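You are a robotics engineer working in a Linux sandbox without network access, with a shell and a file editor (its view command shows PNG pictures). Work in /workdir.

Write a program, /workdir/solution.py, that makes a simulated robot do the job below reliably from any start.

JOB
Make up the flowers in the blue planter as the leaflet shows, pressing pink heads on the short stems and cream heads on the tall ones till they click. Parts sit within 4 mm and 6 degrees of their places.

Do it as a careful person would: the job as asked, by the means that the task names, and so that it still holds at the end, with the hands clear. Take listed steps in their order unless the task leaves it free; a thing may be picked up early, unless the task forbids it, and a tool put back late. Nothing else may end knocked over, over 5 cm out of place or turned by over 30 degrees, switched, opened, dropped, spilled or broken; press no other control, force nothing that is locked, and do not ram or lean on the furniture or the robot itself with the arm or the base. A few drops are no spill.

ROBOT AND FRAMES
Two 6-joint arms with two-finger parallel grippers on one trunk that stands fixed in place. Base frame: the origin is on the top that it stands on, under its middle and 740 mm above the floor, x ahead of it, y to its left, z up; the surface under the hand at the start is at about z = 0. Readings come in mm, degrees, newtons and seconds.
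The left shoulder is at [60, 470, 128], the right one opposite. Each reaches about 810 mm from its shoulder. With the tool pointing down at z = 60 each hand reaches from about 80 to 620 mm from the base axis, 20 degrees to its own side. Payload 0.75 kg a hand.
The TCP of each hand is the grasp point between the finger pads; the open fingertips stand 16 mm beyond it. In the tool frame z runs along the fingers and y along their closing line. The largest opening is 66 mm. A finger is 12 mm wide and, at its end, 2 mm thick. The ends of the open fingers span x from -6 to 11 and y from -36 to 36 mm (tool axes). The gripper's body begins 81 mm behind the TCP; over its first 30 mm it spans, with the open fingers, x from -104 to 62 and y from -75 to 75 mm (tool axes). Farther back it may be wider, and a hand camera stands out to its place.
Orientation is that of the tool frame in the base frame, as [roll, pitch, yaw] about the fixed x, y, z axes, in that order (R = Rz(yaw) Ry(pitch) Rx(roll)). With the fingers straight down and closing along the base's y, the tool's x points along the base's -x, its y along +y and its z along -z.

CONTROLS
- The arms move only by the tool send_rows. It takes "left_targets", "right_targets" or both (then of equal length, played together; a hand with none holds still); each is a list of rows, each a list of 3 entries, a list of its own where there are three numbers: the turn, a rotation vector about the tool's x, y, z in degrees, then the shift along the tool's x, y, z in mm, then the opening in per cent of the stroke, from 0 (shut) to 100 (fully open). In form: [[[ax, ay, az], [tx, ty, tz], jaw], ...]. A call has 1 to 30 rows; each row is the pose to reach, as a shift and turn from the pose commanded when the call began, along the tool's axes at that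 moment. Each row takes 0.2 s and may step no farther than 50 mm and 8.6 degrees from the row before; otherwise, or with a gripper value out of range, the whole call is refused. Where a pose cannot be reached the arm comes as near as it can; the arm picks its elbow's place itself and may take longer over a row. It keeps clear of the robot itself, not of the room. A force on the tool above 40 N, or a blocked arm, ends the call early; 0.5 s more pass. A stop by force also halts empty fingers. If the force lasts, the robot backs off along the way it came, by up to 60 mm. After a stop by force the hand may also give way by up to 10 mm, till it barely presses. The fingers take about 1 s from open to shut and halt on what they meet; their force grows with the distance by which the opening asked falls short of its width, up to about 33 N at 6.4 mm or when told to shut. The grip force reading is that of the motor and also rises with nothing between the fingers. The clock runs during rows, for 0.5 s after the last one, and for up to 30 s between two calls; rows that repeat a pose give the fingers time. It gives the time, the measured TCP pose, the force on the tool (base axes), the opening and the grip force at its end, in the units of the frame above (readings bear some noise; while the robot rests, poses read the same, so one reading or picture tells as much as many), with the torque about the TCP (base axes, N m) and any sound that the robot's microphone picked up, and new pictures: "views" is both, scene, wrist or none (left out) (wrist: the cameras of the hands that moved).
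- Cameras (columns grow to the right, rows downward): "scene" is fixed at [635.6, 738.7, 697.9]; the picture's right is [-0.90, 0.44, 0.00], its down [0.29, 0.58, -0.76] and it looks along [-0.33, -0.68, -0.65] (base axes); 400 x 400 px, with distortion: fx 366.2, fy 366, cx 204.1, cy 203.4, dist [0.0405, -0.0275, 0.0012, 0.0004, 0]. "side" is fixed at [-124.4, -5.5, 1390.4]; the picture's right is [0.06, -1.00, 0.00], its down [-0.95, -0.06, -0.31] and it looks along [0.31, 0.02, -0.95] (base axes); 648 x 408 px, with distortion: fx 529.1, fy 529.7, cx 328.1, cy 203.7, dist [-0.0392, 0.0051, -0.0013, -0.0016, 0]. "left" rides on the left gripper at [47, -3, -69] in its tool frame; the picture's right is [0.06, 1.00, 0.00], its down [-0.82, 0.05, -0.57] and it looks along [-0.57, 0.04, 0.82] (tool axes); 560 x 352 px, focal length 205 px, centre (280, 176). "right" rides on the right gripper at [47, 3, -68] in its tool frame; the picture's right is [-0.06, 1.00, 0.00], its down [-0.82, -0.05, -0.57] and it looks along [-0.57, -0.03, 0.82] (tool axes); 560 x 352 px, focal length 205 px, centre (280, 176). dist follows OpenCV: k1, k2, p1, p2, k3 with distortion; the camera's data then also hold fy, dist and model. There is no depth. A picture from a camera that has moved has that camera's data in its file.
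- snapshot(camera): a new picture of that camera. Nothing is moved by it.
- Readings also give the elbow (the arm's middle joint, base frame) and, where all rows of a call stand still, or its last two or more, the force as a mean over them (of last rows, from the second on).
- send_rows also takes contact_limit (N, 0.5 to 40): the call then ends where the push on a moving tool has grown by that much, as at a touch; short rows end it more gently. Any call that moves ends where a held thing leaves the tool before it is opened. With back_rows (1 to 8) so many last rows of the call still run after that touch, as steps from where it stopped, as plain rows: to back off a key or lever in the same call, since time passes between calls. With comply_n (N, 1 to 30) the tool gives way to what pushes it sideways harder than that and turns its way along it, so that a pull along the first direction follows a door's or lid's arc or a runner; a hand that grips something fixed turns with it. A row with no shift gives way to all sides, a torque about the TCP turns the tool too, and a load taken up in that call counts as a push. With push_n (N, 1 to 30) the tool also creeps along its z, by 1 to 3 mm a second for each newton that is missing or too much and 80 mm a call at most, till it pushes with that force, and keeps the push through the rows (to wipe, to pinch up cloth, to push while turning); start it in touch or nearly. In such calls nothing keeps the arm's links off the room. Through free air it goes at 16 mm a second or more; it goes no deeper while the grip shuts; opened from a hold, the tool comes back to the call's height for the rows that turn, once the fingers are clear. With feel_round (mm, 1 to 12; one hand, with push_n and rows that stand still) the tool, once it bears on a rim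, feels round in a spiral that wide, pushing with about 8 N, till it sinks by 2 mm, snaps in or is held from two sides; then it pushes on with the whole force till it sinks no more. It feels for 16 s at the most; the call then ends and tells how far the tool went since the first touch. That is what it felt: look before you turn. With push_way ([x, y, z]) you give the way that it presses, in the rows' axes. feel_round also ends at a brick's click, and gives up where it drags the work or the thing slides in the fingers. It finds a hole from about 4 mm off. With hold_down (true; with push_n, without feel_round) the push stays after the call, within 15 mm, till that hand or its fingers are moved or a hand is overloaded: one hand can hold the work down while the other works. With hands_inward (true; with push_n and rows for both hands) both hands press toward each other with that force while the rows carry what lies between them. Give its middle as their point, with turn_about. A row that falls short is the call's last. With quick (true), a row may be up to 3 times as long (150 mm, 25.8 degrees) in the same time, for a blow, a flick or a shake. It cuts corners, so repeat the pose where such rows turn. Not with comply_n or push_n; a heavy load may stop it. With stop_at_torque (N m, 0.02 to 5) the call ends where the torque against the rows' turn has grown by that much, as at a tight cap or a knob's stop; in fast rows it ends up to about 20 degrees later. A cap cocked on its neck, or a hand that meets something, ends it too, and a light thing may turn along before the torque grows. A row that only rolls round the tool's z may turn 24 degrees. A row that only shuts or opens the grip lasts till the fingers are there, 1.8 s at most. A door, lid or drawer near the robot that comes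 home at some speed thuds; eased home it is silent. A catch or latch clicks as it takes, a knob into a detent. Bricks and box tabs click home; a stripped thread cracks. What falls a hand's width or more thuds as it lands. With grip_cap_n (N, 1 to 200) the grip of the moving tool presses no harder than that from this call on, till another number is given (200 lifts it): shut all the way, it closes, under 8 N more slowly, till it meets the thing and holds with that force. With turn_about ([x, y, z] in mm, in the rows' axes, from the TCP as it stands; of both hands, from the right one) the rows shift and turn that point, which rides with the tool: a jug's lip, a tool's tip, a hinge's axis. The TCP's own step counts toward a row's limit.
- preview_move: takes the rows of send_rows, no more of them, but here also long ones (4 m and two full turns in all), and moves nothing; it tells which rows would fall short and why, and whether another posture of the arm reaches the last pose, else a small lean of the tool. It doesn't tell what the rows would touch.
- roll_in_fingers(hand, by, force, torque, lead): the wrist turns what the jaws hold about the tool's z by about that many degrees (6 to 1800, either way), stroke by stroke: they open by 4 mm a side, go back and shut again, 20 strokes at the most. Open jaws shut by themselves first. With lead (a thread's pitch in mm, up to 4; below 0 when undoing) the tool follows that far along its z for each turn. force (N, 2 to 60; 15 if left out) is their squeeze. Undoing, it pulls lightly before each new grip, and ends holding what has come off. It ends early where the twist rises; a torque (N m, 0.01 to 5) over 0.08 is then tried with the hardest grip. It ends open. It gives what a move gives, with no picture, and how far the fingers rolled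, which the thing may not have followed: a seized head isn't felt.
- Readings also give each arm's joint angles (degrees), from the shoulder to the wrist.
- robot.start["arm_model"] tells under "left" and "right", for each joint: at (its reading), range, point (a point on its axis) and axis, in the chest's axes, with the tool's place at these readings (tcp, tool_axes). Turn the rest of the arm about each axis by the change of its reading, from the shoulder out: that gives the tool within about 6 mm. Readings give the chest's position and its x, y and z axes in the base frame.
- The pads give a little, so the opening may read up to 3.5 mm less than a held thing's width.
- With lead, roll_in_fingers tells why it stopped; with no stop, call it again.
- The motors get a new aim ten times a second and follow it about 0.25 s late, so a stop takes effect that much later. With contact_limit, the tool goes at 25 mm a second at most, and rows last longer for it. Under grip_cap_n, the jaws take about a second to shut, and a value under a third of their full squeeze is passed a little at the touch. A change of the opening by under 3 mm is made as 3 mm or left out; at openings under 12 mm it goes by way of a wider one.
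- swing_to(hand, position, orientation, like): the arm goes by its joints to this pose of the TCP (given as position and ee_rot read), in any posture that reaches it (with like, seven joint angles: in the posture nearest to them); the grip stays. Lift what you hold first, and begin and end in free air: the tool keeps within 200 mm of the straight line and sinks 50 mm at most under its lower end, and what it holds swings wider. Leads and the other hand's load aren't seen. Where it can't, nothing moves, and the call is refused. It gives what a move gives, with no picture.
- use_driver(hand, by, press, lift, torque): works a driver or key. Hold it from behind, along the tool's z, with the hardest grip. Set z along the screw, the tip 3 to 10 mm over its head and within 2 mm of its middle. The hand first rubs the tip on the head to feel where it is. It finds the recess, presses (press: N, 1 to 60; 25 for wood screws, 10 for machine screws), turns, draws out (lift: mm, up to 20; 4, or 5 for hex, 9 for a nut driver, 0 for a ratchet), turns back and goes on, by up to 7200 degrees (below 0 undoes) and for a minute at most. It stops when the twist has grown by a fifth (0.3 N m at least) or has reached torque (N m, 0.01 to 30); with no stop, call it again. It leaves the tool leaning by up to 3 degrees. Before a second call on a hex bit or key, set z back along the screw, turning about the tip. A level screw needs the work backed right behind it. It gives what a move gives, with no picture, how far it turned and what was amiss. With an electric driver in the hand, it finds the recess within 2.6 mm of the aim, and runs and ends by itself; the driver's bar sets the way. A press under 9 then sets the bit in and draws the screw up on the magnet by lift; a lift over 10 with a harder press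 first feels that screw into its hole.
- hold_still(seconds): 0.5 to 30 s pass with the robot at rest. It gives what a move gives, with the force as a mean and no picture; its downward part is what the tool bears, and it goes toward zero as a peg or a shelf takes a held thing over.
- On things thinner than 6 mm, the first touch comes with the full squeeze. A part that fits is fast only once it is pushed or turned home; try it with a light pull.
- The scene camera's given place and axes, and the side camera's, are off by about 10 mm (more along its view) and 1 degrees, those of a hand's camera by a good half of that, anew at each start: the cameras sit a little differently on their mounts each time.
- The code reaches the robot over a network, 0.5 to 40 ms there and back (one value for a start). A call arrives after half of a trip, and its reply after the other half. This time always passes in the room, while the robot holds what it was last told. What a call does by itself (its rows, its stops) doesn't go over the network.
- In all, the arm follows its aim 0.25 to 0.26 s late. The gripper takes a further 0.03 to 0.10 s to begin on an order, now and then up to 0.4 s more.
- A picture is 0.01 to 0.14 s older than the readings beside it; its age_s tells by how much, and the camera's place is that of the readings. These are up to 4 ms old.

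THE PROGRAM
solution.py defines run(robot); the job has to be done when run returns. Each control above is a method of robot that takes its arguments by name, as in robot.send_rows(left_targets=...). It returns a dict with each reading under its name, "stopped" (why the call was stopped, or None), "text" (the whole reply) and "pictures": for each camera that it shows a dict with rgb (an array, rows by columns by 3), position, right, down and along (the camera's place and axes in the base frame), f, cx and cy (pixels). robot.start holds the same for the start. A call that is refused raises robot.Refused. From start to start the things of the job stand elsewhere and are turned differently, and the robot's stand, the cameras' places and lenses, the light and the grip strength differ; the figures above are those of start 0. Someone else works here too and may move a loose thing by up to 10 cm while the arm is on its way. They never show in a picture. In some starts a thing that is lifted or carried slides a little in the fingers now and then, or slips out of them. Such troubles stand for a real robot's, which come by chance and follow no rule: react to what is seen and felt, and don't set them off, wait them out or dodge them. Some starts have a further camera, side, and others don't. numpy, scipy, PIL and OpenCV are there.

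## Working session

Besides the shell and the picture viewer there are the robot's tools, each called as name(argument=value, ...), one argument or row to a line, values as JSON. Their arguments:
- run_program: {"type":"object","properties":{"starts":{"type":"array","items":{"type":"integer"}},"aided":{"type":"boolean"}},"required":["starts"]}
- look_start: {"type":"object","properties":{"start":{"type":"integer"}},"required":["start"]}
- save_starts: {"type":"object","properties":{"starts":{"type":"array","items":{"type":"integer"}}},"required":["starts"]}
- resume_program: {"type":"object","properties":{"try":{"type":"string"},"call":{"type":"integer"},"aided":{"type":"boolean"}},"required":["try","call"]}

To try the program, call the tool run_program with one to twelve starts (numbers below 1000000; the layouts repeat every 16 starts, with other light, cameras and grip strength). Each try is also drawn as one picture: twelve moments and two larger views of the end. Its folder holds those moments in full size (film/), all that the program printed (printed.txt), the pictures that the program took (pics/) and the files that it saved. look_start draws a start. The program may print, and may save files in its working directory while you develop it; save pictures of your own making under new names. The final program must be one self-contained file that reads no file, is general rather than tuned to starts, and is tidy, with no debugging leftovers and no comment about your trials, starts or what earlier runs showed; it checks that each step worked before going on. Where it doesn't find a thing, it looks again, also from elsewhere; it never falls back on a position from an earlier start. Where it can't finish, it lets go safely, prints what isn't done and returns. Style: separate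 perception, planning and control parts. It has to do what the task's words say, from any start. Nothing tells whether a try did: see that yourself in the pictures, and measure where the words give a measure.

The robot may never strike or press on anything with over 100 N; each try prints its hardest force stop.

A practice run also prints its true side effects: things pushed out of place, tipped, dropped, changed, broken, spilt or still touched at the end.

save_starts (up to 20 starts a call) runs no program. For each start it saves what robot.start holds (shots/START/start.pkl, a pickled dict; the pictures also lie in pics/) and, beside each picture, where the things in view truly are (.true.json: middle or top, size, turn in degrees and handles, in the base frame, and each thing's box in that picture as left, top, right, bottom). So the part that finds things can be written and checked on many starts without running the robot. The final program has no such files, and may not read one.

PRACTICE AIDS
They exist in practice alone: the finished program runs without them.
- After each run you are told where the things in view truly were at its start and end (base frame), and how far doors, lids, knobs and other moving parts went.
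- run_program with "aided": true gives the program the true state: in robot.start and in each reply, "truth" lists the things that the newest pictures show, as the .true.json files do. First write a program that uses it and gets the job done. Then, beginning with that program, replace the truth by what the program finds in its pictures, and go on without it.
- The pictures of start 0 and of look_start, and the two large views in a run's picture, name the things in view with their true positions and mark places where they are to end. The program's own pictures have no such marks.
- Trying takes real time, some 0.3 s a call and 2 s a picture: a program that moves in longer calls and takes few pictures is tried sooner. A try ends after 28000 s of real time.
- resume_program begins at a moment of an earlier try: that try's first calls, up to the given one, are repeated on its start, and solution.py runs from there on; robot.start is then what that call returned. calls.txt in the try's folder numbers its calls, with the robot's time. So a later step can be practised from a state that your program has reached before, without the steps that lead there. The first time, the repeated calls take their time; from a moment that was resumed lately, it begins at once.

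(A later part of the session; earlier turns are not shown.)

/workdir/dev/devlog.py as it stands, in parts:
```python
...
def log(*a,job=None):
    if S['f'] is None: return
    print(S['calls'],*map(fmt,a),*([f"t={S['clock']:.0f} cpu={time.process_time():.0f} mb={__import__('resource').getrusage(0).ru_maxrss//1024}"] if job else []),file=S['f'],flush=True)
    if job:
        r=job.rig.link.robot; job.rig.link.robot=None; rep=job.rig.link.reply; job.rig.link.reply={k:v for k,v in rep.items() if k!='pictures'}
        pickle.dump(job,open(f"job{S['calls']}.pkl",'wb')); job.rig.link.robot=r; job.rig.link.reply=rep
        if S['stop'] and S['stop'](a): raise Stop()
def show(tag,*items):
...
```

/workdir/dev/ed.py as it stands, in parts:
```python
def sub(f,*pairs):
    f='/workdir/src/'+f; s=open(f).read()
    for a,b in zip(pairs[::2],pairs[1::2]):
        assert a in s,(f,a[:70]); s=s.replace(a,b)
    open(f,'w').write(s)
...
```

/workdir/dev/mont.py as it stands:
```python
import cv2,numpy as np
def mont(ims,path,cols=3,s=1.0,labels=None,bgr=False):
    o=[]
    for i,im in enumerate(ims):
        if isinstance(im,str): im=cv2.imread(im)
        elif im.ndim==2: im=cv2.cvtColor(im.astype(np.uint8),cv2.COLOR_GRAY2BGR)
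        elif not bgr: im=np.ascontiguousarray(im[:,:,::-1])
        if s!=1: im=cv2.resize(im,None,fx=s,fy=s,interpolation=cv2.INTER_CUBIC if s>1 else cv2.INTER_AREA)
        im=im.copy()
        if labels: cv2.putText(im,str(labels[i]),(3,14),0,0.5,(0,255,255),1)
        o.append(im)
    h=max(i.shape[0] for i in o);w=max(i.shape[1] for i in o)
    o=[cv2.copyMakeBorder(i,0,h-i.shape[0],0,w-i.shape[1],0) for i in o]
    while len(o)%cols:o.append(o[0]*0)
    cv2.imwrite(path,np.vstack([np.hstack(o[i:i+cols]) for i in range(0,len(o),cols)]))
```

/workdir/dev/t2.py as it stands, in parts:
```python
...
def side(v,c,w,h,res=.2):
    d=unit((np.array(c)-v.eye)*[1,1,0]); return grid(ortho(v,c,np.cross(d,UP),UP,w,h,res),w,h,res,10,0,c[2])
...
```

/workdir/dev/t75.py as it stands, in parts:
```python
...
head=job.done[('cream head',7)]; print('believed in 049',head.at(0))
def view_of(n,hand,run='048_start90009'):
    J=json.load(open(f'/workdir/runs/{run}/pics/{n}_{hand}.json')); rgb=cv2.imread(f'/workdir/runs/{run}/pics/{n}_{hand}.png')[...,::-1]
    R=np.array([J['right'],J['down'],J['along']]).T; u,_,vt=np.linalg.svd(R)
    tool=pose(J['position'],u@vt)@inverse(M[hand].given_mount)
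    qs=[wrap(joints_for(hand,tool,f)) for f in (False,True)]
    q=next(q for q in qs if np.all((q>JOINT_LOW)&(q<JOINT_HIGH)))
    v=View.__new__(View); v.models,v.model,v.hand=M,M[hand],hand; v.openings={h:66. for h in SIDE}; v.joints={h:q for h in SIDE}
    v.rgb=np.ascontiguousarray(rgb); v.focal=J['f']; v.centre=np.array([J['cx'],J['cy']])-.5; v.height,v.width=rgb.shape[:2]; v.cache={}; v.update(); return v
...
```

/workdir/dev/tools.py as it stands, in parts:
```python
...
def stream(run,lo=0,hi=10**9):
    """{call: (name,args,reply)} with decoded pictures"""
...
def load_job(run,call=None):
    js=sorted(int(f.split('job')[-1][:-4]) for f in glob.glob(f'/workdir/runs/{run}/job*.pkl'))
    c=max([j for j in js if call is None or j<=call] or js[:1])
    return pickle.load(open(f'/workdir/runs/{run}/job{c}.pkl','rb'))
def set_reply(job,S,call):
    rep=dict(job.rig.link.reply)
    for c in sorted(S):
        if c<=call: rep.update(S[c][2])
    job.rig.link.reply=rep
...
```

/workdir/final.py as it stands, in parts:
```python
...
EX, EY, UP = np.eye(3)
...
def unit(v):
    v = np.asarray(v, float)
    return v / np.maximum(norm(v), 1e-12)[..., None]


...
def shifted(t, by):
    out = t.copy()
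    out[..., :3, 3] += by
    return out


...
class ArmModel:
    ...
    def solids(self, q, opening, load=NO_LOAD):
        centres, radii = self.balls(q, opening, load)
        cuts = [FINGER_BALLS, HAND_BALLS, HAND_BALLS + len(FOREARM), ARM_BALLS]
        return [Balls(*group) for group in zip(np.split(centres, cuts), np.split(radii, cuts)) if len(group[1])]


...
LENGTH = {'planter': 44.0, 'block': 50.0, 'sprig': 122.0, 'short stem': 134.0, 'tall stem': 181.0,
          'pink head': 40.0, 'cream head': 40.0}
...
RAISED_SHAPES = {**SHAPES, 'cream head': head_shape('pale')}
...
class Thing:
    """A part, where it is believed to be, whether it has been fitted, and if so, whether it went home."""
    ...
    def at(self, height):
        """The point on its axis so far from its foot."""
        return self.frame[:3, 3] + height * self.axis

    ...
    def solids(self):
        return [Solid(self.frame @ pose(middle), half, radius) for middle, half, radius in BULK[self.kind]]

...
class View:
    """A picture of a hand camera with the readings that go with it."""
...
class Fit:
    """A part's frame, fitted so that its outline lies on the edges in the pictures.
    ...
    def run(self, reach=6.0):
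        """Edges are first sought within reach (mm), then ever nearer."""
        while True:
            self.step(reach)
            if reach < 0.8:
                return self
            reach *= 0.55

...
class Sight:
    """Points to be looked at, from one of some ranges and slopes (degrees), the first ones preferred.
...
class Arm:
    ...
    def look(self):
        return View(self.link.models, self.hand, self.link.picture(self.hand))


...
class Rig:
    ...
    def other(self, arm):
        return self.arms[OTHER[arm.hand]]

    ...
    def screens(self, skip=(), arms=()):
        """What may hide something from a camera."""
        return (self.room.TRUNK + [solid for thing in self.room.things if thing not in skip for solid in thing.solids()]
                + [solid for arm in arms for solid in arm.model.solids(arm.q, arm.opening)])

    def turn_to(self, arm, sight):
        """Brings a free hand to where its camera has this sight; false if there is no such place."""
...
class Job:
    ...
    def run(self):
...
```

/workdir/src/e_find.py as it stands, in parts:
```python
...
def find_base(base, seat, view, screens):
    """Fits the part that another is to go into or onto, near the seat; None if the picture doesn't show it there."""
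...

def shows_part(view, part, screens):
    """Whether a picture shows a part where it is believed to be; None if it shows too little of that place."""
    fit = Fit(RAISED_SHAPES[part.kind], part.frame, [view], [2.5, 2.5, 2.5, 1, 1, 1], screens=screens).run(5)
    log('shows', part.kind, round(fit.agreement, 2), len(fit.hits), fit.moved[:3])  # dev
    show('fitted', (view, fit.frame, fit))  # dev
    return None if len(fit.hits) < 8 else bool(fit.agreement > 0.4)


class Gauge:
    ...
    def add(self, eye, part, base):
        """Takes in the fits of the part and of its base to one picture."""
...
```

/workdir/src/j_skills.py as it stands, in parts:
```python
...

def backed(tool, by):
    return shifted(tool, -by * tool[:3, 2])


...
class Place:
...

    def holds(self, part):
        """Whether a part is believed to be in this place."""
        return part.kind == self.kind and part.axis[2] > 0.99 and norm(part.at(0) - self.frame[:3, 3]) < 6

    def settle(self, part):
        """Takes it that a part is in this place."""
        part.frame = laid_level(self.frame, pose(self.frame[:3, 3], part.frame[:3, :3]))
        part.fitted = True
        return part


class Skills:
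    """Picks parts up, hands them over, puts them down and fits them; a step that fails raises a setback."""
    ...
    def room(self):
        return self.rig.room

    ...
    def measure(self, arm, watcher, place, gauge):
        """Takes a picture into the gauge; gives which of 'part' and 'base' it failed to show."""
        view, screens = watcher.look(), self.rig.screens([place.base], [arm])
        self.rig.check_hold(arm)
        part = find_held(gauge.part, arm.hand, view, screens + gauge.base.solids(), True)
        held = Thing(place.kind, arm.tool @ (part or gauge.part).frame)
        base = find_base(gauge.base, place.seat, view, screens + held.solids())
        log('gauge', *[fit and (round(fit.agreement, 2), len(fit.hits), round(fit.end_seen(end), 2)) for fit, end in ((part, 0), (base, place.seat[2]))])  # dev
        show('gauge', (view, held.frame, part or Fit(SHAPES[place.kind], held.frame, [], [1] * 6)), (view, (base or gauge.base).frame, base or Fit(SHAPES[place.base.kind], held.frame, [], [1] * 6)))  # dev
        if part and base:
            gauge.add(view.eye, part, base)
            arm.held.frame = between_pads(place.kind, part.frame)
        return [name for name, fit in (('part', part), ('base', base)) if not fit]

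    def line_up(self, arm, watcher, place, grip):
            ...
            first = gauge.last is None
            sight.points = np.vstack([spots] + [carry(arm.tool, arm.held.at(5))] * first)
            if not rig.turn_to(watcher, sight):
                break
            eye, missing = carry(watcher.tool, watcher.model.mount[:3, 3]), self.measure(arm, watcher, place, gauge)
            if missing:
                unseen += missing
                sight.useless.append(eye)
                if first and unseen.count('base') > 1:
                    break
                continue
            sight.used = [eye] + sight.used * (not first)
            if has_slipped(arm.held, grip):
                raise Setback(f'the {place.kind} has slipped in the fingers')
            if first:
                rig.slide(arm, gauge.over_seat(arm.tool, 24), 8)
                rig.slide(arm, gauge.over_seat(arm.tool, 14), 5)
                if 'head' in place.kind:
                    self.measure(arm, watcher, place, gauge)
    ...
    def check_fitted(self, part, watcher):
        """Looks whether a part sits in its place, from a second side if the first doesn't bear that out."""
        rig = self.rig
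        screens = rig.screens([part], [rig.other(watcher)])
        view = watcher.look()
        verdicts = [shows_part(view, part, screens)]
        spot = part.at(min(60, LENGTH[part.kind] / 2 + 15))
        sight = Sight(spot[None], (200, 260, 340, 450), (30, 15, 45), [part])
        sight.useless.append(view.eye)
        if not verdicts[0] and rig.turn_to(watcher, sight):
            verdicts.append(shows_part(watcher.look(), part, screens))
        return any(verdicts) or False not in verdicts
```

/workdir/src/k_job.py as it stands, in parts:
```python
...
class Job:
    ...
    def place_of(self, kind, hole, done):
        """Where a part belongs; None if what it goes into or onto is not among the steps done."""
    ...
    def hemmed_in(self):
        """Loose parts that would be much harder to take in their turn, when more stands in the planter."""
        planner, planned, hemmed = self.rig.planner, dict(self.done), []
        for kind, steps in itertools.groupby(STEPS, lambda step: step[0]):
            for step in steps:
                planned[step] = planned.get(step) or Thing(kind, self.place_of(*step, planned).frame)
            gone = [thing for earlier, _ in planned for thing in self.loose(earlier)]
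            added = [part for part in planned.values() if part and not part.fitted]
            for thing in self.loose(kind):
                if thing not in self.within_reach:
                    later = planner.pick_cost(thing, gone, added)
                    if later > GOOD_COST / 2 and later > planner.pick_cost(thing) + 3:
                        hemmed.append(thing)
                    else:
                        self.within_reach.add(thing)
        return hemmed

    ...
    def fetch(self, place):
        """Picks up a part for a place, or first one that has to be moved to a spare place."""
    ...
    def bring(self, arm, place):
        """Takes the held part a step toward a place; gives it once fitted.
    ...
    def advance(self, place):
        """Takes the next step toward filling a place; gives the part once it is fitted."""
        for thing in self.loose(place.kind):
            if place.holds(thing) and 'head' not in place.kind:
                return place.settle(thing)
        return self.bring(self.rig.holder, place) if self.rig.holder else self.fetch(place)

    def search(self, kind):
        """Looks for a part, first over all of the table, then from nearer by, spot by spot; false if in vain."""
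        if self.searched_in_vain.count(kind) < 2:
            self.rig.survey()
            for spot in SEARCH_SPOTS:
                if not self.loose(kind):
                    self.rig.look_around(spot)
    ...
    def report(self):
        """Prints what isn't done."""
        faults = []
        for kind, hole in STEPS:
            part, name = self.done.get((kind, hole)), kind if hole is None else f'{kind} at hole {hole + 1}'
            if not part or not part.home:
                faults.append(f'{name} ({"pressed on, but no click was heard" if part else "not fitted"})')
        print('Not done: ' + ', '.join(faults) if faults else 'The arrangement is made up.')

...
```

View /workdir/v/a.png

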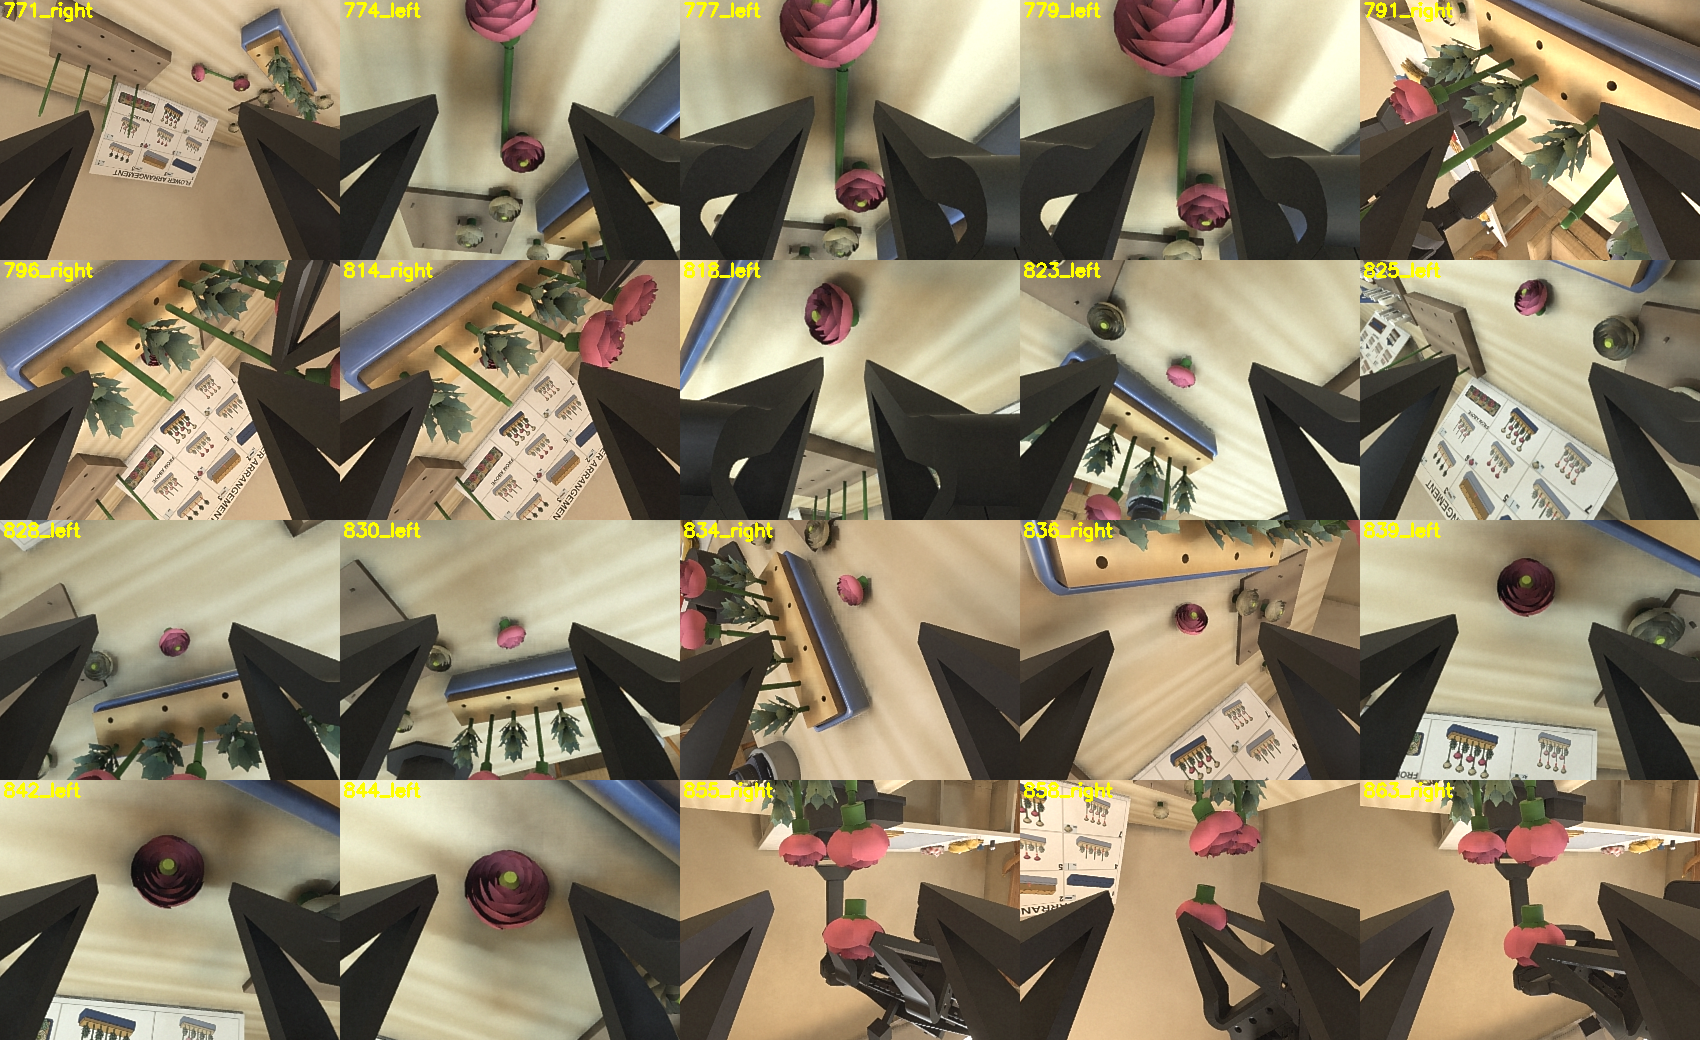

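```bash
cd /workdir/dev && cat > t78.py <<'EOF'
"""heads in the final inspection's views"""
from tools import *
from multiprocessing import Pool
def scores(view,part,screens):
    across=unit(np.cross(UP,view.eye-part.middle)); out=[]
    for a in (0,7,-7):
        f=Fit(RAISED_SHAPES[part.kind],shifted(part.frame,a*across),[view],[2.5,2.5,2.5,1,1,1],screens=screens).run(5)
        out.append((f.agreement,f.evenness,len(f.hits)))
    return out
def one(run):
    L=open(f'/workdir/runs/{run}/out.txt').read().split('\n'); res=[]
    c0=[int(l.split()[0]) for l in L if ' STEP inspect' in l]; c1=[int(l.split()[0]) for l in L if ' INSPECT ' in l]
    if not c0 or not c1 or c1[-1]<c0[0]: return []
    c0=c0[0]; c1=min(c for c in c1 if c>c0)
    try: S=stream(run,c0,c1); job=load_job(run,c0)
    except Exception: return []
    V=[]
    for c in sorted(S):
        if S[c][0]=='snapshot' and len(S[c][2]['pictures'])==1:
            set_reply(job,S,c); V.append(View(job.rig.link.models,list(S[c][2]['pictures'])[0],job.rig.link.reply))
    for (kind,hole),p in job.done.items():
        if p and 'head' in kind and len(V)==3:
            sc=job.rig.screens([p])
            res.append((run,hole,kind,1,[scores(v,p,sc) for v in V]))
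            if kind=='cream head':
                q=Thing(kind,shifted(p.frame,60*UP)); res.append((run,hole,kind,0,[scores(v,q,sc) for v in V]))
    return res
runs=[f.split("/")[-2] for f in sorted(glob.glob("/workdir/runs/04[0-9]*/out.txt")+glob.glob("/workdir/runs/03[1-4]*/out.txt"))]
with Pool(2) as p: R=sum(p.map(one,runs),[])
for kind,pos in (('pink head',1),('cream head',1),('cream head',0)):
    A=np.array([r[4] for r in R if r[2]==kind and r[3]==pos]); print(kind,pos,A.shape)
    for name,k in (('agree',0),('even',1)):
        x=np.where(A[...,2]>=8,A[...,k],0); 
        for nm,y in (('single',x[:,:,0].max(1)),('multi',x.max((1,2)))): print('  ',name,nm,np.sort(y)[:8] if pos else np.sort(y)[-8:],np.median(y).round(2))
EOF
time python t78.py
```

```text
pink head 1 (82, 3, 3, 3)
   agree single [0.36 0.55 0.73 0.75 0.77 0.83 0.84 0.87] 0.94
   agree multi [0.73 0.75 0.77 0.82 0.83 0.87 0.88 0.88] 0.94
   even single [0.24 0.48 0.52 0.71 0.74 0.78 0.8  0.8 ] 0.91
   even multi [0.48 0.73 0.74 0.78 0.8  0.81 0.82 0.82] 0.91
cream head 1 (109, 3, 3, 3)
   agree single [0.54 0.67 0.67 0.74 0.76 0.82 0.83 0.83] 0.94
   agree multi [0.67 0.67 0.83 0.84 0.84 0.86 0.86 0.86] 0.94
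   even single [0.42 0.43 0.67 0.7  0.74 0.75 0.81 0.83] 0.93
   even multi [0.43 0.67 0.75 0.83 0.84 0.85 0.87 0.87] 0.94
cream head 0 (109, 3, 3, 3)
   agree single [0.51 0.52 0.53 0.53 0.55 0.56 0.58 0.62] 0.33
   agree multi [0.56 0.56 0.57 0.6  0.62 0.62 0.75 0.85] 0.39
   even single [0.35 0.35 0.36 0.38 0.38 0.39 0.41 0.45] 0.23
   even multi [0.44 0.44 0.45 0.46 0.55 0.61 0.75 0.85] 0.27
real	0m29.621s
user	0m54.647s
sys	0m0.929s
```

```bash
cd /workdir/dev && cat ed.py && python - <<'EOF'
from ed import sub
sub('e_find.py',
'''def shows_part(view, part, screens):
    """Whether a picture shows a part where it is believed to be; None if it shows too little of that place."""
    fit = Fit(RAISED_SHAPES[part.kind], part.frame, [view], [2.5, 2.5, 2.5, 1, 1, 1], screens=screens).run(5)
    log('shows', part.kind, round(fit.agreement, 2), len(fit.hits), fit.moved[:3])  # dev
    show('fitted', (view, fit.frame, fit))  # dev
    return None if len(fit.hits) < 8 else bool(fit.agreement > 0.4)
''',
'''def shows_part(view, part, screens, least=0.4):
    """Whether a picture shows a part where it is believed to be; None if it shows too little of that place.

    A stem has play in its hole, so a head is also sought a little to either side.
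    """
    is_head, aside = 'head' in part.kind, unit(np.cross(UP, view.eye - part.middle))
    fits = [Fit(RAISED_SHAPES[part.kind], shifted(part.frame, by * aside), [view], [2.5, 2.5, 2.5, 1, 1, 1],
                screens=screens).run(5) for by in ((0, 7, -7) if is_head else (0,))]
    scores = [fit.evenness if is_head else fit.agreement for fit in fits if len(fit.hits) >= 8]
    log('shows', part.kind, least, np.array(scores), len(fits[0].hits), fits[0].moved[:3])  # dev
    return bool(max(scores) > least) if scores else None
''')
sub('j_skills.py',
'''def backed(tool, by):''',
'''class Taken(Setback):
    """The stem that a head was to go onto already bears one."""


def backed(tool, by):''',
'''        """Takes a picture into the gauge; gives which of 'part' and 'base' it failed to show."""
''',
'''        """Takes a picture into the gauge; gives what is amiss: 'part' or 'base' not shown, or the place 'taken'."""
''',
'''        base = find_base(gauge.base, place.seat, view, screens + held.solids())
''',
'''        screens += held.solids()
        if 'head' in place.kind and gauge.last is None and shows_part(view, place.part(), screens, 0.55):
            return ['taken']
        base = find_base(gauge.base, place.seat, view, screens)
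''',
'''                if first and unseen.count('base') > 1:
                    break
''',
'''                if unseen.count('taken') > 1:
                    raise Taken(f'the {place.base.kind} already bears a head')
                if first and unseen.count('base') > 1:
                    break
''',
'''    def holds(self, part):''',
'''    def part(self):
        """A part as it would sit here."""
        return Thing(self.kind, self.frame)

    def holds(self, part):''',
'''        """Looks whether a part sits in its place, from a second side if the first doesn't bear that out."""
        rig = self.rig
        screens = rig.screens([part], [rig.other(watcher)])
        view = watcher.look()
        verdicts = [shows_part(view, part, screens)]
        spot = part.at(min(60, LENGTH[part.kind] / 2 + 15))
        sight = Sight(spot[None], (200, 260, 340, 450), (30, 15, 45), [part])
        sight.useless.append(view.eye)
        if not verdicts[0] and rig.turn_to(watcher, sight):
            verdicts.append(shows_part(watcher.look(), part, screens))
        return any(verdicts) or False not in verdicts
''',
'''        """Looks whether a part sits in its place, from further sides if the first doesn't bear that out."""
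        rig, verdicts = self.rig, []
        screens = rig.screens([part], [rig.other(watcher)])
        spot = part.at(min(60, LENGTH[part.kind] / 2 + 15))
        sight = Sight(spot[None], (200, 260, 340, 450), (30, 15, 45), [part])
        while not verdicts or not any(verdicts) and len(verdicts) < 3 and rig.turn_to(watcher, sight):
            view = watcher.look()
            verdicts.append(shows_part(view, part, screens))
            sight.useless.append(view.eye)
        return any(verdicts) or False not in verdicts
''')
sub('k_job.py',
'''                planned[step] = planned.get(step) or Thing(kind, self.place_of(*step, planned).frame)
''',
'''                planned[step] = planned.get(step) or self.place_of(*step, planned).part()
''',
'''        return self.bring(self.rig.holder, place) if self.rig.holder else self.fetch(place)
''',
'''        try:
            return self.bring(self.rig.holder, place) if self.rig.holder else self.fetch(place)
        except Taken:
            part = place.settle(place.part())
            part.home = False
            self.rig.room.things.append(part)
            return part
''',
'''"pressed on, but no click was heard"''','''"on its stem, but not known to be home"''')
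EOF
cat >> devlog.py <<'EOF'
def doubt(job):
    """the check of the first head of each kind fails on purpose"""
    from j_skills import Skills
    check=Skills.check_fitted; seen=set()
    def check_fitted(self,part,watcher):
        r=check(self,part,watcher)
        if 'head' in part.kind and part.kind not in seen:
            seen.add(part.kind); log('SETBACK (injected) doubt'); return False
        return r
    Skills.check_fitted=check_fitted
EOF
cd .. && awk 'length>120 && !/# dev$/' src/*.py; python dev/build.py check; cat dev/build.py; grep -n "STEP" runs/049_start90009/out.txt runs/049_start90004/out.txt | cut -c1-100
```

```text
def sub(f,*pairs):
    f='/workdir/src/'+f; s=open(f).read()
    for a,b in zip(pairs[::2],pairs[1::2]):
        assert a in s,(f,a[:70]); s=s.replace(a,b)
    open(f,'w').write(s)
def cut(f,a,b,new=''):
    f='/workdir/src/'+f; s=open(f).read(); i=s.index(a); j=s.index(b,i) if b else len(s)
    open(f,'w').write(s[:i]+new+s[j:])
2949 lines; longest 120
"""build.py [dev|final]: writes solution.py (dev stub or the self-contained program)"""
import sys,glob,re
mode=sys.argv[1] if len(sys.argv)>1 else 'final'
if mode=='dev':
    extra=sys.argv[2] if len(sys.argv)>2 else ''
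    open('/workdir/solution.py','w').write("import os,sys; os.environ['OMP_NUM_THREADS']='1'; sys.path[:0]=['/workdir/src','/workdir/dev']\nimport devlog\ndef run(robot): devlog.main(robot"+(', '+extra if extra else '')+")\n")
else:
    parts=[]
    for f in sorted(glob.glob('/workdir/src/[a-z]_*.py')):
        L=[l for l in open(f).read().split('\n') if not re.match(r'from [a-z]_\w+ import \*',l) and not l.endswith('# dev')]
        parts.append('\n'.join(L).strip('\n'))
    head=open('/workdir/src/header.txt').read()
    out=head+'\n\n\n'.join(parts)+'\n'
    open('/workdir/final.py','w').write(out)
    if mode=='final': open('/workdir/solution.py','w').write(out)
    print(len(out.split('\n')),'lines; longest',max(map(len,out.split('\n'))))
runs/049_start90009/out.txt:6:78 STEP block None t=121 cpu=30 mb=440
runs/049_start90009/out.txt:141:184 STEP sprig 0 t=382 cpu=62 mb=440
runs/049_start90009/out.txt:189:225 STEP sprig 2 t=445 cpu=68 mb=440
runs/049_start90009/out.txt:239:270 STEP sprig 4 t=510 cpu=71 mb=440
runs/049_start90009/out.txt:287:311 STEP sprig 6 t=569 cpu=74 mb=440
runs/049_start90009/out.txt:386:397 STEP short stem 1 t=716 cpu=85 mb=440
runs/049_start90009/out.txt:435:443 STEP short stem 3 t=792 cpu=90 mb=440
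runs/049_start90009/out.txt:490:494 STEP short stem 5 t=895 cpu=112 mb=440
runs/049_start90009/out.txt:548:551 STEP pink head 1 t=1014 cpu=124 mb=440
runs/049_start90009/out.txt:608:606 STEP pink head 3 t=1088 cpu=130 mb=440
runs/049_start90009/out.txt:665:660 STEP pink head 5 t=1175 cpu=134 mb=440
runs/049_start90009/out.txt:740:729 STEP tall stem 7 t=1263 cpu=138 mb=440
runs/049_start90009/out.txt:793:776 STEP tall stem 8 t=1327 cpu=141 mb=440
runs/049_start90009/out.txt:916:890 STEP tall stem 9 t=1473 cpu=146 mb=440
runs/049_start90009/out.txt:966:932 STEP tall stem 10 t=1529 cpu=149 mb=440
runs/049_start90009/out.txt:1101:1055 STEP cream head 7 t=1757 cpu=156 mb=440
runs/049_start90009/out.txt:1176:1124 STEP cream head 8 t=1879 cpu=163 mb=440
runs/049_start90009/out.txt:1231:1174 STEP cream head 9 t=1959 cpu=172 mb=440
runs/049_start90009/out.txt:1296:1230 STEP cream head 10 t=2032 cpu=176 mb=440
runs/049_start90009/out.txt:1385:1310 STEP inspect t=2129 cpu=182 mb=440
runs/049_start90004/out.txt:6:78 STEP block None t=119 cpu=27 mb=422
runs/049_start90004/out.txt:98:162 STEP sprig 0 t=303 cpu=54 mb=422
runs/049_start90004/out.txt:148:204 STEP sprig 2 t=378 cpu=64 mb=422
runs/049_start90004/out.txt:210:254 STEP sprig 4 t=474 cpu=74 mb=422
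runs/049_start90004/out.txt:261:302 STEP sprig 6 t=550 cpu=83 mb=422
runs/049_start90004/out.txt:336:374 STEP short stem 1 t=670 cpu=95 mb=422
runs/049_start90004/out.txt:383:414 STEP short stem 3 t=731 cpu=99 mb=422
runs/049_start90004/out.txt:431:456 STEP short stem 5 t=796 cpu=104 mb=422
runs/049_start90004/out.txt:478:499 STEP pink head 1 t=867 cpu=109 mb=422
runs/049_start90004/out.txt:575:580 STEP pink head 3 t=1008 cpu=119 mb=422
runs/049_start90004/out.txt:636:633 STEP pink head 5 t=1079 cpu=124 mb=422
runs/049_start90004/out.txt:711:705 STEP tall stem 7 t=1199 cpu=130 mb=422
runs/049_start90004/out.txt:936:886 STEP tall stem 8 t=1633 cpu=180 mb=422
runs/049_start90004/out.txt:982:926 STEP tall stem 9 t=1693 cpu=184 mb=422
runs/049_start90004/out.txt:1029:966 STEP tall stem 10 t=1748 cpu=187 mb=422
runs/049_start90004/out.txt:1078:1012 STEP cream head 7 t=1820 cpu=189 mb=422
runs/049_start90004/out.txt:1207:1114 STEP cream head 8 t=1984 cpu=196 mb=422
runs/049_start90004/out.txt:1271:1170 STEP cream head 9 t=2069 cpu=201 mb=422
runs/049_start90004/out.txt:1379:1270 STEP cream head 10 t=2218 cpu=206 mb=422
runs/049_start90004/out.txt:1437:1321 STEP inspect t=2300 cpu=210 mb=422
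```

```bash
cd /workdir/dev && python - <<'EOF'
from ed import sub
sub('j_skills.py',
'''        while not verdicts or not any(verdicts) and len(verdicts) < 3 and rig.turn_to(watcher, sight):
            view = watcher.look()
            verdicts.append(shows_part(view, part, screens))
            sight.useless.append(view.eye)
''',
'''        for looks_left in (2, 1, 0):
            view = watcher.look()
            verdicts.append(shows_part(view, part, screens))
            sight.useless.append(view.eye)
            if verdicts[-1] or not looks_left or not rig.turn_to(watcher, sight):
                break
''')
EOF
cat > t79.py <<'EOF'
from t75 import *
h=Thing('cream head',shifted(head.frame,[-10,0,-1]))
for n in (1047,1049,1118,1121,1123,1162,1167,1312,1319,1321,1324,1378,1383):
    v=view_of(n,'right'); print(n,[shows_part(v,Thing(h.kind,shifted(h.frame,d)),[],.55) for d in ([0,0,0],[5,0,2],[-5,0,2],[0,5,2],[0,-5,2])])
EOF
python t79.py; cd .. && python dev/build.py dev "patch=devlog.doubt"
```

```text
[('tall stem', 9), ('tall stem', 10), ('cream head', 7)]
believed in 049 [355.24 217.34 179.27]
1047 [True, True, True, True, True]
1049 [True, True, True, True, True]
1118 [True, True, True, True, True]
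1121 [True, False, False, False, False]
1123 [True, True, True, True, True]
1162 [True, True, True, True, True]
1167 [True, True, True, True, True]
1312 [True, True, True, True, True]
1319 [True, True, False, True, True]
1321 [True, True, False, False, False]
1324 [False, True, False, False, False]
1378 [True, True, True, True, True]
1383 [False, True, False, False, False]
```

run_program(
  starts=[90009,90003],
  aided=true,
)

```text
start 90009: the program ran to its end; ended at 2233 s after 1330 calls; force stops 0; side effects: none; picture: runs/050_start90009/film.png
truly, at the start (base frame, mm): blue stoneware planter middle [334.0, 116.0, 22.0], turned -91.0 degrees; drilled oak block middle [435.0, 120.0, 25.0], turned -90.0 degrees; leaf sprig middle [142.0, -148.0, 26.0], turned 35.0 degrees; leaf sprig middle [600.0, -238.0, 26.0], turned -21.0 degrees; leaf sprig middle [514.0, -14.0, 25.0], turned -143.0 degrees; leaf sprig middle [221.0, -257.0, 26.0], turned 104.0 degrees; short flower stem middle [405.0, -104.0, 73.0], turned -90.0 degrees; short flower stem middle [405.0, -170.0, 73.0], turned -90.0 degrees; short flower stem middle [405.0, -236.0, 73.0], turned -90.0 degrees; tall flower stem middle [463.0, -74.0, 97.0], turned -90.0 degrees; tall flower stem middle [463.0, -140.0, 97.0], turned -90.0 degrees; tall flower stem middle [463.0, -206.0, 97.0], turned -90.0 degrees; tall flower stem middle [463.0, -271.0, 97.0], turned -90.0 degrees; pink flower head middle [244.0, 194.0, 20.0], turned 75.0 degrees; pink flower head middle [393.0, 388.0, 30.0], turned 76.0 degrees; pink flower head middle [422.0, 486.0, 30.0], turned -3.0 degrees
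truly, at the end (base frame, mm): blue stoneware planter middle [334.0, 116.0, 22.0], turned -91.0 degrees; drilled oak block middle [334.0, 116.0, 33.0], turned -91.0 degrees; leaf sprig middle [318.0, 151.0, 69.0], turned 161.0 degrees; leaf sprig middle [317.0, 11.0, 69.0], turned 68.0 degrees; leaf sprig middle [319.0, 221.0, 69.0], turned 90.0 degrees; leaf sprig middle [318.0, 81.0, 69.0], turned 119.0 degrees; short flower stem middle [319.0, 186.0, 75.0], turned -78.0 degrees; short flower stem middle [318.0, 47.0, 75.0], turned -47.0 degrees; short flower stem middle [319.0, 116.0, 75.0], turned -55.0 degrees; tall flower stem middle [350.0, 222.0, 99.0], turned -91.0 degrees; tall flower stem middle [348.0, 12.0, 99.0], turned -34.0 degrees; tall flower stem middle [349.0, 82.0, 99.0], turned -46.0 degrees; tall flower stem middle [351.0, 151.0, 99.0], turned -84.0 degrees; pink flower head middle [319.0, 186.0, 153.0], turned 31.0 degrees; pink flower head middle [319.0, 116.0, 153.0], turned -1.0 degrees; pink flower head middle [318.0, 47.0, 153.0], turned -114.0 degrees
short stem: the short stem did not go into its hole
pink head: the pink head has slipped in the fingers
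pink head: the pink head is not to be seen in its place
pink head: the pink head is not where it was
pink head: the pink head missed its stem
pink head: the pink head missed its stem
pink head: the pink head missed its stem
tall stem: the tall stem did not go into its hole
cream head: the cream head is not to be seen in its place
cream head: the cream head has slipped in the fingers
cream head: the cream head has slipped in the fingers
Not done: pink head at hole 2 (on its stem, but not known to be home), cream head at hole 8 (on its stem, but not known to be home)

start 90003: the program ran to its end; ended at 2227 s after 1311 calls; force stops 0; side effects: none; picture: runs/050_start90003/film.png
truly, at the start (base frame, mm): blue stoneware planter middle [231.0, 8.0, 22.0], turned -109.0 degrees; drilled oak block middle [466.0, 39.0, 25.0], turned 94.0 degrees; leaf sprig middle [280.0, -4.0, 34.0], turned 12.0 degrees; leaf sprig middle [164.0, -257.0, 26.0], turned -6.0 degrees; leaf sprig middle [573.0, -271.0, 26.0], turned 136.0 degrees; leaf sprig middle [317.0, -316.0, 33.0], turned -27.0 degrees; short flower stem middle [405.0, -204.0, 73.0], turned -90.0 degrees; short flower stem middle [405.0, -270.0, 73.0], turned -90.0 degrees; short flower stem middle [405.0, -336.0, 73.0], turned -90.0 degrees; tall flower stem middle [463.0, -174.0, 97.0], turned -90.0 degrees; tall flower stem middle [463.0, -240.0, 97.0], turned -90.0 degrees; tall flower stem middle [463.0, -306.0, 97.0], turned -90.0 degrees; tall flower stem middle [463.0, -371.0, 97.0], turned -90.0 degrees; pink flower head middle [438.0, 340.0, 30.0], turned -115.0 degrees; pink flower head middle [188.0, 243.0, 20.0], turned 20.0 degrees; pink flower head middle [614.0,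 286.0, 20.0], turned -155.0 degrees
truly, at the end (base frame, mm): blue stoneware planter middle [231.0, 9.0, 22.0], turned -109.0 degrees; drilled oak block middle [231.0, 10.0, 33.0], turned 71.0 degrees; leaf sprig middle [258.0, 38.0, 69.0], turned 48.0 degrees; leaf sprig middle [212.0, -95.0, 69.0], turned 146.0 degrees; leaf sprig middle [281.0, 104.0, 69.0], turned -94.0 degrees; leaf sprig middle [235.0, -28.0, 69.0], turned 86.0 degrees; short flower stem middle [269.0, 70.0, 75.0], turned -35.0 degrees; short flower stem middle [246.0, 5.0, 75.0], turned -42.0 degrees; short flower stem middle [223.0, -62.0, 75.0], turned -26.0 degrees; tall flower stem middle [252.0, 115.0, 99.0], turned -64.0 degrees; tall flower stem middle [228.0, 49.0, 99.0], turned -36.0 degrees; tall flower stem middle [205.0, -18.0, 99.0], turned -34.0 degrees; tall flower stem middle [183.0, -83.0, 99.0], turned -35.0 degrees; pink flower head middle [246.0, 5.0, 153.0], turned 155.0 degrees; pink flower head middle [223.0, -62.0, 153.0], turned 59.0 degrees; pink flower head middle [269.0, 70.0, 154.0], turned -163.0 degrees
sprig: the sprig is not where it was
sprig: the sprig has slipped in the fingers
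pink head: the pink head is not to be seen in its place
pink head: the pink head missed its stem
cream head: the cream head is not to be seen in its place
cream head: the cream head missed its stem
cream head: the cream head missed its stem
cream head: the cream head is not where it was
cream head: the cream head missed its stem
Not done: pink head at hole 2 (on its stem, but not known to be home), cream head at hole 8 (on its stem, but not known to be home)
```

```bash
cd /workdir; for r in 050_start90009 050_start90003; do echo $r; grep "head 0.55\|SETBACK\|STEP.*head\|TRUTH\|INSPECT\|HOLD.*head" runs/$r/out.txt | cut -c1-110 | awk '{printf "%s | ", $0} /STEP/{print ""}' | sed 's/shows //g; s/\[[^]]*\] |/|/g; s/ head//g; s/cpu=[0-9]* mb=[0-9]*//'; echo; done
```

```text
050_start90009
430 SETBACK the short stem did not go into its hole | 462 STEP pink 1 t=755  | 
476 HOLD pink left 0.2   | 481 pink 0.55 [0.1  0.   0.11] 113 | 488 SETBACK the pink has slipped in the fingers | 488 HOLD pink left 0.2   | 494 pink 0.55 [0.1  0.   0.09] 114 | 534 SETBACK (injected) doubt | 534 SETBACK the pink is not to be seen in its place | 560 SETBACK the pink is not where it was | 589 HOLD pink left 0.2   | 593 pink 0.55 [0.52 0.05 0.71] 114 | 595 pink 0.55 [0.41 0.02 0.79] 95 | 596 STEP pink 3 t=1027  | 
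596 HOLD pink left 0.3   | 601 pink 0.55 [0.1  0.01 0.1 ] 109 | 636 SETBACK the pink missed its stem | 636 HOLD pink left 0.3   | 640 pink 0.55 [0.08 0.   0.09] 117 | 643 pink 0.55 [0.12 0.02 0.12] 111 | 699 STEP pink 5 t=1158  | 
713 HOLD pink left 6.2 handover  | 728 HOLD pink right 1   | 733 pink 0.55 [0.05 0.05 0.11] 114 | 765 SETBACK the pink missed its stem | 765 HOLD pink right 1   | 770 pink 0.55 [0.13 0.11 0.01] 110 | 801 SETBACK the pink missed its stem | 801 HOLD pink right 1   | 806 pink 0.55 [0.11 0.14 0.01] 112 | 1015 SETBACK the tall stem did not go into its hole | 1048 STEP cream 7 t=1729  | 
1062 HOLD cream left 0.2   | 1068 cream 0.55 [0.1  0.   0.19] 92 | 1110 SETBACK (injected) doubt | 1110 SETBACK the cream is not to be seen in its place | 1143 HOLD cream left 0.2   | 1146 cream 0.55 [0.21 0.13 0.84] 92 | 1148 cream 0.55 [0.4  0.21 0.66] 93 | 1149 STEP cream 8 t=1915  | 
1149 HOLD cream left 0.3   | 1156 cream 0.55 [0.13 0.11 0.19] 115 | 1157 SETBACK the cream has slipped in the fingers | 1157 HOLD cream left 0.3   | 1163 cream 0.55 [0.28 0.34 0.21] 114 | 1199 STEP cream 9 t=2008  | 
1214 HOLD cream left 0.5   | 1217 cream 0.55 [0.23 0.33 0.28] 114 | 1223 SETBACK the cream has slipped in the fingers | 1223 HOLD cream left 0.5   | 1229 cream 0.55 [0.16 0.17 0.26] 113 | 1260 STEP cream 10 t=2117  | 
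1276 HOLD cream left 0.9   | 1279 cream 0.55 [0.11 0.14 0.32] 103 | 1329 INSPECT 3 | 1330 TRUTH block:0,0,0 sprig:1,0,0 sprig:1,0,0 sprig:1,0,0 sprig:1,0,0 short:0,0,0 short:1,0,0 short:1,0,0 tal | 
050_start90003
207 SETBACK the sprig is not where it was | 346 SETBACK the sprig has slipped in the fingers | 510 STEP pink 1 t=899  | 
524 HOLD pink left 0.8   | 530 pink 0.55 [0.04 0.14 0.14] 114 | 574 SETBACK (injected) doubt | 574 SETBACK the pink is not to be seen in its place | 607 HOLD pink left 0.8   | 610 pink 0.55 [0.91 0.88 0.15] 113 | 613 pink 0.55 [0.92 0.9  0.17] 103 | 614 STEP pink 3 t=1093  | 
614 HOLD pink left 0.5   | 618 pink 0.55 [0.02 0.17 0.18] 114 | 649 SETBACK the pink missed its stem | 649 HOLD pink left 0.5   | 656 pink 0.55 [0.13 0.16 0.15] 114 | 689 STEP pink 5 t=1211  | 
703 HOLD pink left 0.6   | 709 pink 0.55 [0.07 0.17 0.12] 92 | 910 STEP cream 7 t=1564  | 
924 HOLD cream left 1   | 929 cream 0.55 [0.2  0.41 0.26] 113 | 958 SETBACK (injected) doubt | 958 SETBACK the cream is not to be seen in its place | 990 HOLD cream left 1   | 993 cream 0.55 [0.85 0.34 0.53] 113 | 995 cream 0.55 [0.87 0.3  0.27] 115 | 996 STEP cream 8 t=1725  | 
996 HOLD cream left 0.7   | 1000 cream 0.55 [0.24 0.21 0.33] 113 | 1034 SETBACK the cream missed its stem | 1034 HOLD cream left 0.7   | 1038 cream 0.55 [0.23 0.36 0.21] 114 | 1079 STEP cream 9 t=1829  | 
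1094 HOLD cream left 0.6   | 1099 cream 0.55 [0.17 0.31 0.29] 115 | 1131 SETBACK the cream missed its stem | 1131 HOLD cream left 0.7   | 1138 cream 0.55 [0.18 0.32 0.31] 115 | 1177 STEP cream 10 t=1987  | 
1181 SETBACK the cream is not where it was | 1206 HOLD cream right 5.4 handover  | 1221 HOLD cream left 0.2   | 1225 cream 0.55 [0.05 0.16 0.27] 63 | 1256 SETBACK the cream missed its stem | 1256 HOLD cream left 0.2   | 1261 cream 0.55 [0.04 0.16 0.23] 65 | 1310 INSPECT 3 | 1311 TRUTH block:1,0,0 sprig:1,0,0 sprig:0,0,0 sprig:1,0,1 sprig:1,0,0 short:0,0,0 short:1,0,0 short:1,0,0 tal | 
```

```bash
cd /workdir && for r in runs/04[1239]* runs/050* runs/03[1-4]*; do [ -f $r/out.txt ] && echo -n "$(basename $r | sed 's/_start/:/') $(grep -c 'missed its stem' $r/out.txt)/$(grep -c "heard" $r/out.txt)  "; done; echo; awk '$1>=618 && $1<=690' runs/050_start90003/out.txt | grep -v "move \|  off" | cut -c1-130
```

```text
041:5011 0/8  041:5012 4/8  041:5020 1/8  041:5021 1/5  041:5022 0/7  041:5023 1/8  043:17 0/0  043:25 0/0  043:5009 0/0  043:5012 0/0  043:5023 0/0  043:70005 0/0  043:80004 0/0  043:80014 0/0  049:90004 2/7  049:90009 0/7  050:90003 4/7  050:90009 3/7  031:19 0/7  031:20 1/7  031:21 1/7  031:29 0/7  031:30 1/7  031:31 2/7  032:17 0/7  032:24 1/7  032:25 1/7  032:26 1/7  032:27 2/8  032:28 2/7  034:32 16/11  034:34 2/11  034:39 0/0  034:40 11/10  034:43 1/10  034:45 0/0  
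618 shows pink head 0.55 [0.02 0.17 0.18] 114 [-1.5 -1.7 -0.4]
618 gauge [0.84 111 0.99] [1 65 0.96]
618    goal [236.7   2.4 142.2] change [ 0.1  0.3 -1. ] sd 3.66 tilt [-0.81 -0.87]
621 gauge [0.96 105 0.99] [1 61 0.96]
621    goal [236.9   1.8 141.8] change [ 0.25 -0.57 -0.41] sd 3.15 tilt [0.86 0.92]
623 viewpoint right [-180. -103.   38.]
624 gauge [0.9 62 0.99] [1 28 0.95]
624    goal [237.7   1.  141.9] change [ 0.82 -0.83  0.11] sd 0.55 tilt [1.1 0.5]
626       creep [ 0.1 -1.9 -5.3] [ 0.  -1.   1.1]
627       creep [ 0.  -1.9 -4.8] [-0.3  0.4  1.1]
628       creep [ 0.4 -1.6 -1.3] [-0.8  3.2 -0.5]
629       creep [ 0.7 -1.2  1.2] [-1.5  6.3 -3.4]
630 gauge [0.86 58 0.99] [0.97 31 0.93]
630    goal [237.8   0.9 141.8] change [ 0.03 -0.04 -0.09] sd 0.46 tilt [ 0.6 -1.6]
630       creep [ 0.7 -1.2 -5.9] [-1.5  6.3 -3.4]
631       creep [ 0.6 -1.  -5. ] [-2.1  5.9 -2.5]
632       creep [ 0.3 -0.1 -4.9] [-0.7  6.  -2.7]
633       creep [ 0.2  0.2 -5. ] [-1.9  4.9 -1.4]
634       creep [ 0.2  0.3 -4.7] [-1.9  3.6 -0.2]
635       creep [ 0.1  1.4 -4.8] [-1.   2.4  1.4]
636       creep [ 0.1  1.4 -4.7] [-0.7  1.6  1. ]
637       creep [-0.3  1.3 -3.5] [ 0.4 -2.3  3.5]
638       creep [-0.5  1.9 -3.4] [ 0.8 -4.   6.3]
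639       creep [-0.7  1.7 -3.3] [ 1.8 -6.6 10.2]
639       press 13.6 -0.8
642       creep [ 0.   0.  16.9] [ 1.3 -3.7  1.1]
643       creep [ 0.3 -0.3 16. ] [ 0.   3.3 -1.8]
644       creep [ 0.1 -0.8 13.1] [ 0.2  2.2 -2.9]
645       creep [-0.1  0.4  7.4] [-0.6  2.7 -2.9]
646       creep [-0.3  0.3  3.8] [-1.5  2.6 -3.5]
647       creep [-0.21  0.48 -0.11] [-1.1  1.3 -2.8]
648 comes along? 0 16 0.14 gap 18.09
649 SETBACK the pink head missed its stem
649 HOLD pink head left 0.5  
655 viewpoint right [ 94. -97.  24.]
656 shows pink head 0.55 [0.13 0.16 0.15] 114 [-1.9 -2.5 -0.9]
656 gauge [0.79 93 0.99] [1 65 0.97]
656    goal [236.7   0.8 141.7] change [-0.7 -0.4 -1.5] sd 3.7 tilt [-0.56 -0.04]
659 gauge [0.97 86 0.99] [1 65 0.96]
659    goal [237.6   0.4 141. ] change [ 0.88 -0.37 -0.65] sd 3.14 tilt [1.6 1.2]
661 viewpoint right [-158.  -43.   31.]
662 gauge [0.86 64 0.99] [1 43 0.95]
662    goal [237.7   0.3 140.9] change [ 0.07 -0.09 -0.17] sd 0.58 tilt [1.8 0.4]
664       creep [-0.7 -0.4 -4.6] [ 1.1 -1.2  2.5]
665       creep [-0.2 -0.7 -3.6] [ 0.4 -0.5  1.4]
666       creep [-0.4  0.  -2.9] [ 1.5 -1.1  2.8]
667       creep [ 0.38  0.41 -0.8 ] [-0.7 -1.5  2.8]
668       creep [ 0.5 -0.4  1.5] [ 0.9 -1.7  2.4]
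669 gauge [0.88 60 0.99] [1 48 0.95]
669    goal [237.6   0.3 140.7] change [-0.06  0.04 -0.18] sd 0.51 tilt [-0.35  0.65]
669       creep [ 0.5 -0.3 -5.7] [ 0.9 -1.7  2.4]
670       creep [ 0.4 -0.1 -5.5] [ 0.7 -0.8  1.5]
671       creep [ 0.   0.2 -4.6] [ 1.2 -0.5  2.6]
672       creep [ 0.2 -0.  -3.7] [ 0.8 -1.2  1.1]
673       creep [ 0.   0.1 -3. ] [ 0.4 -0.7  2.6]
674       creep [-0.   0.5 -1.1] [ 1.2 -2.2  5.9]
675       creep [-0.2  0.8 -1.1] [ 0.6 -1.   5.9]
676       creep [-0.2   0.96 -0.58] [ 1.7 -3.   8.4]
677       creep [-0.1  1.2 -0.1] [ 2.  -4.5 10.8]
677       press 8.4 2.4
678       press 12.1 3
679       press 9.3 3.1
680       press 13.9 3.3
681       press 16 4.3
682       press 22.9 5.1
683       press 22.7 5.4
684       press 23.2 5.9
685    ! send_rows {'heard': 'snap'}
685       press 29.4 9.1
689 shows pink head 0.4 [0.86 0.42 0.23] 83 [-0.31 -0.13 -0.75]
689 STEP pink head 5 t=1211 cpu=116 mb=446
689 PICK pink head [606. 284.  22.] left 1.1 1.7  
```

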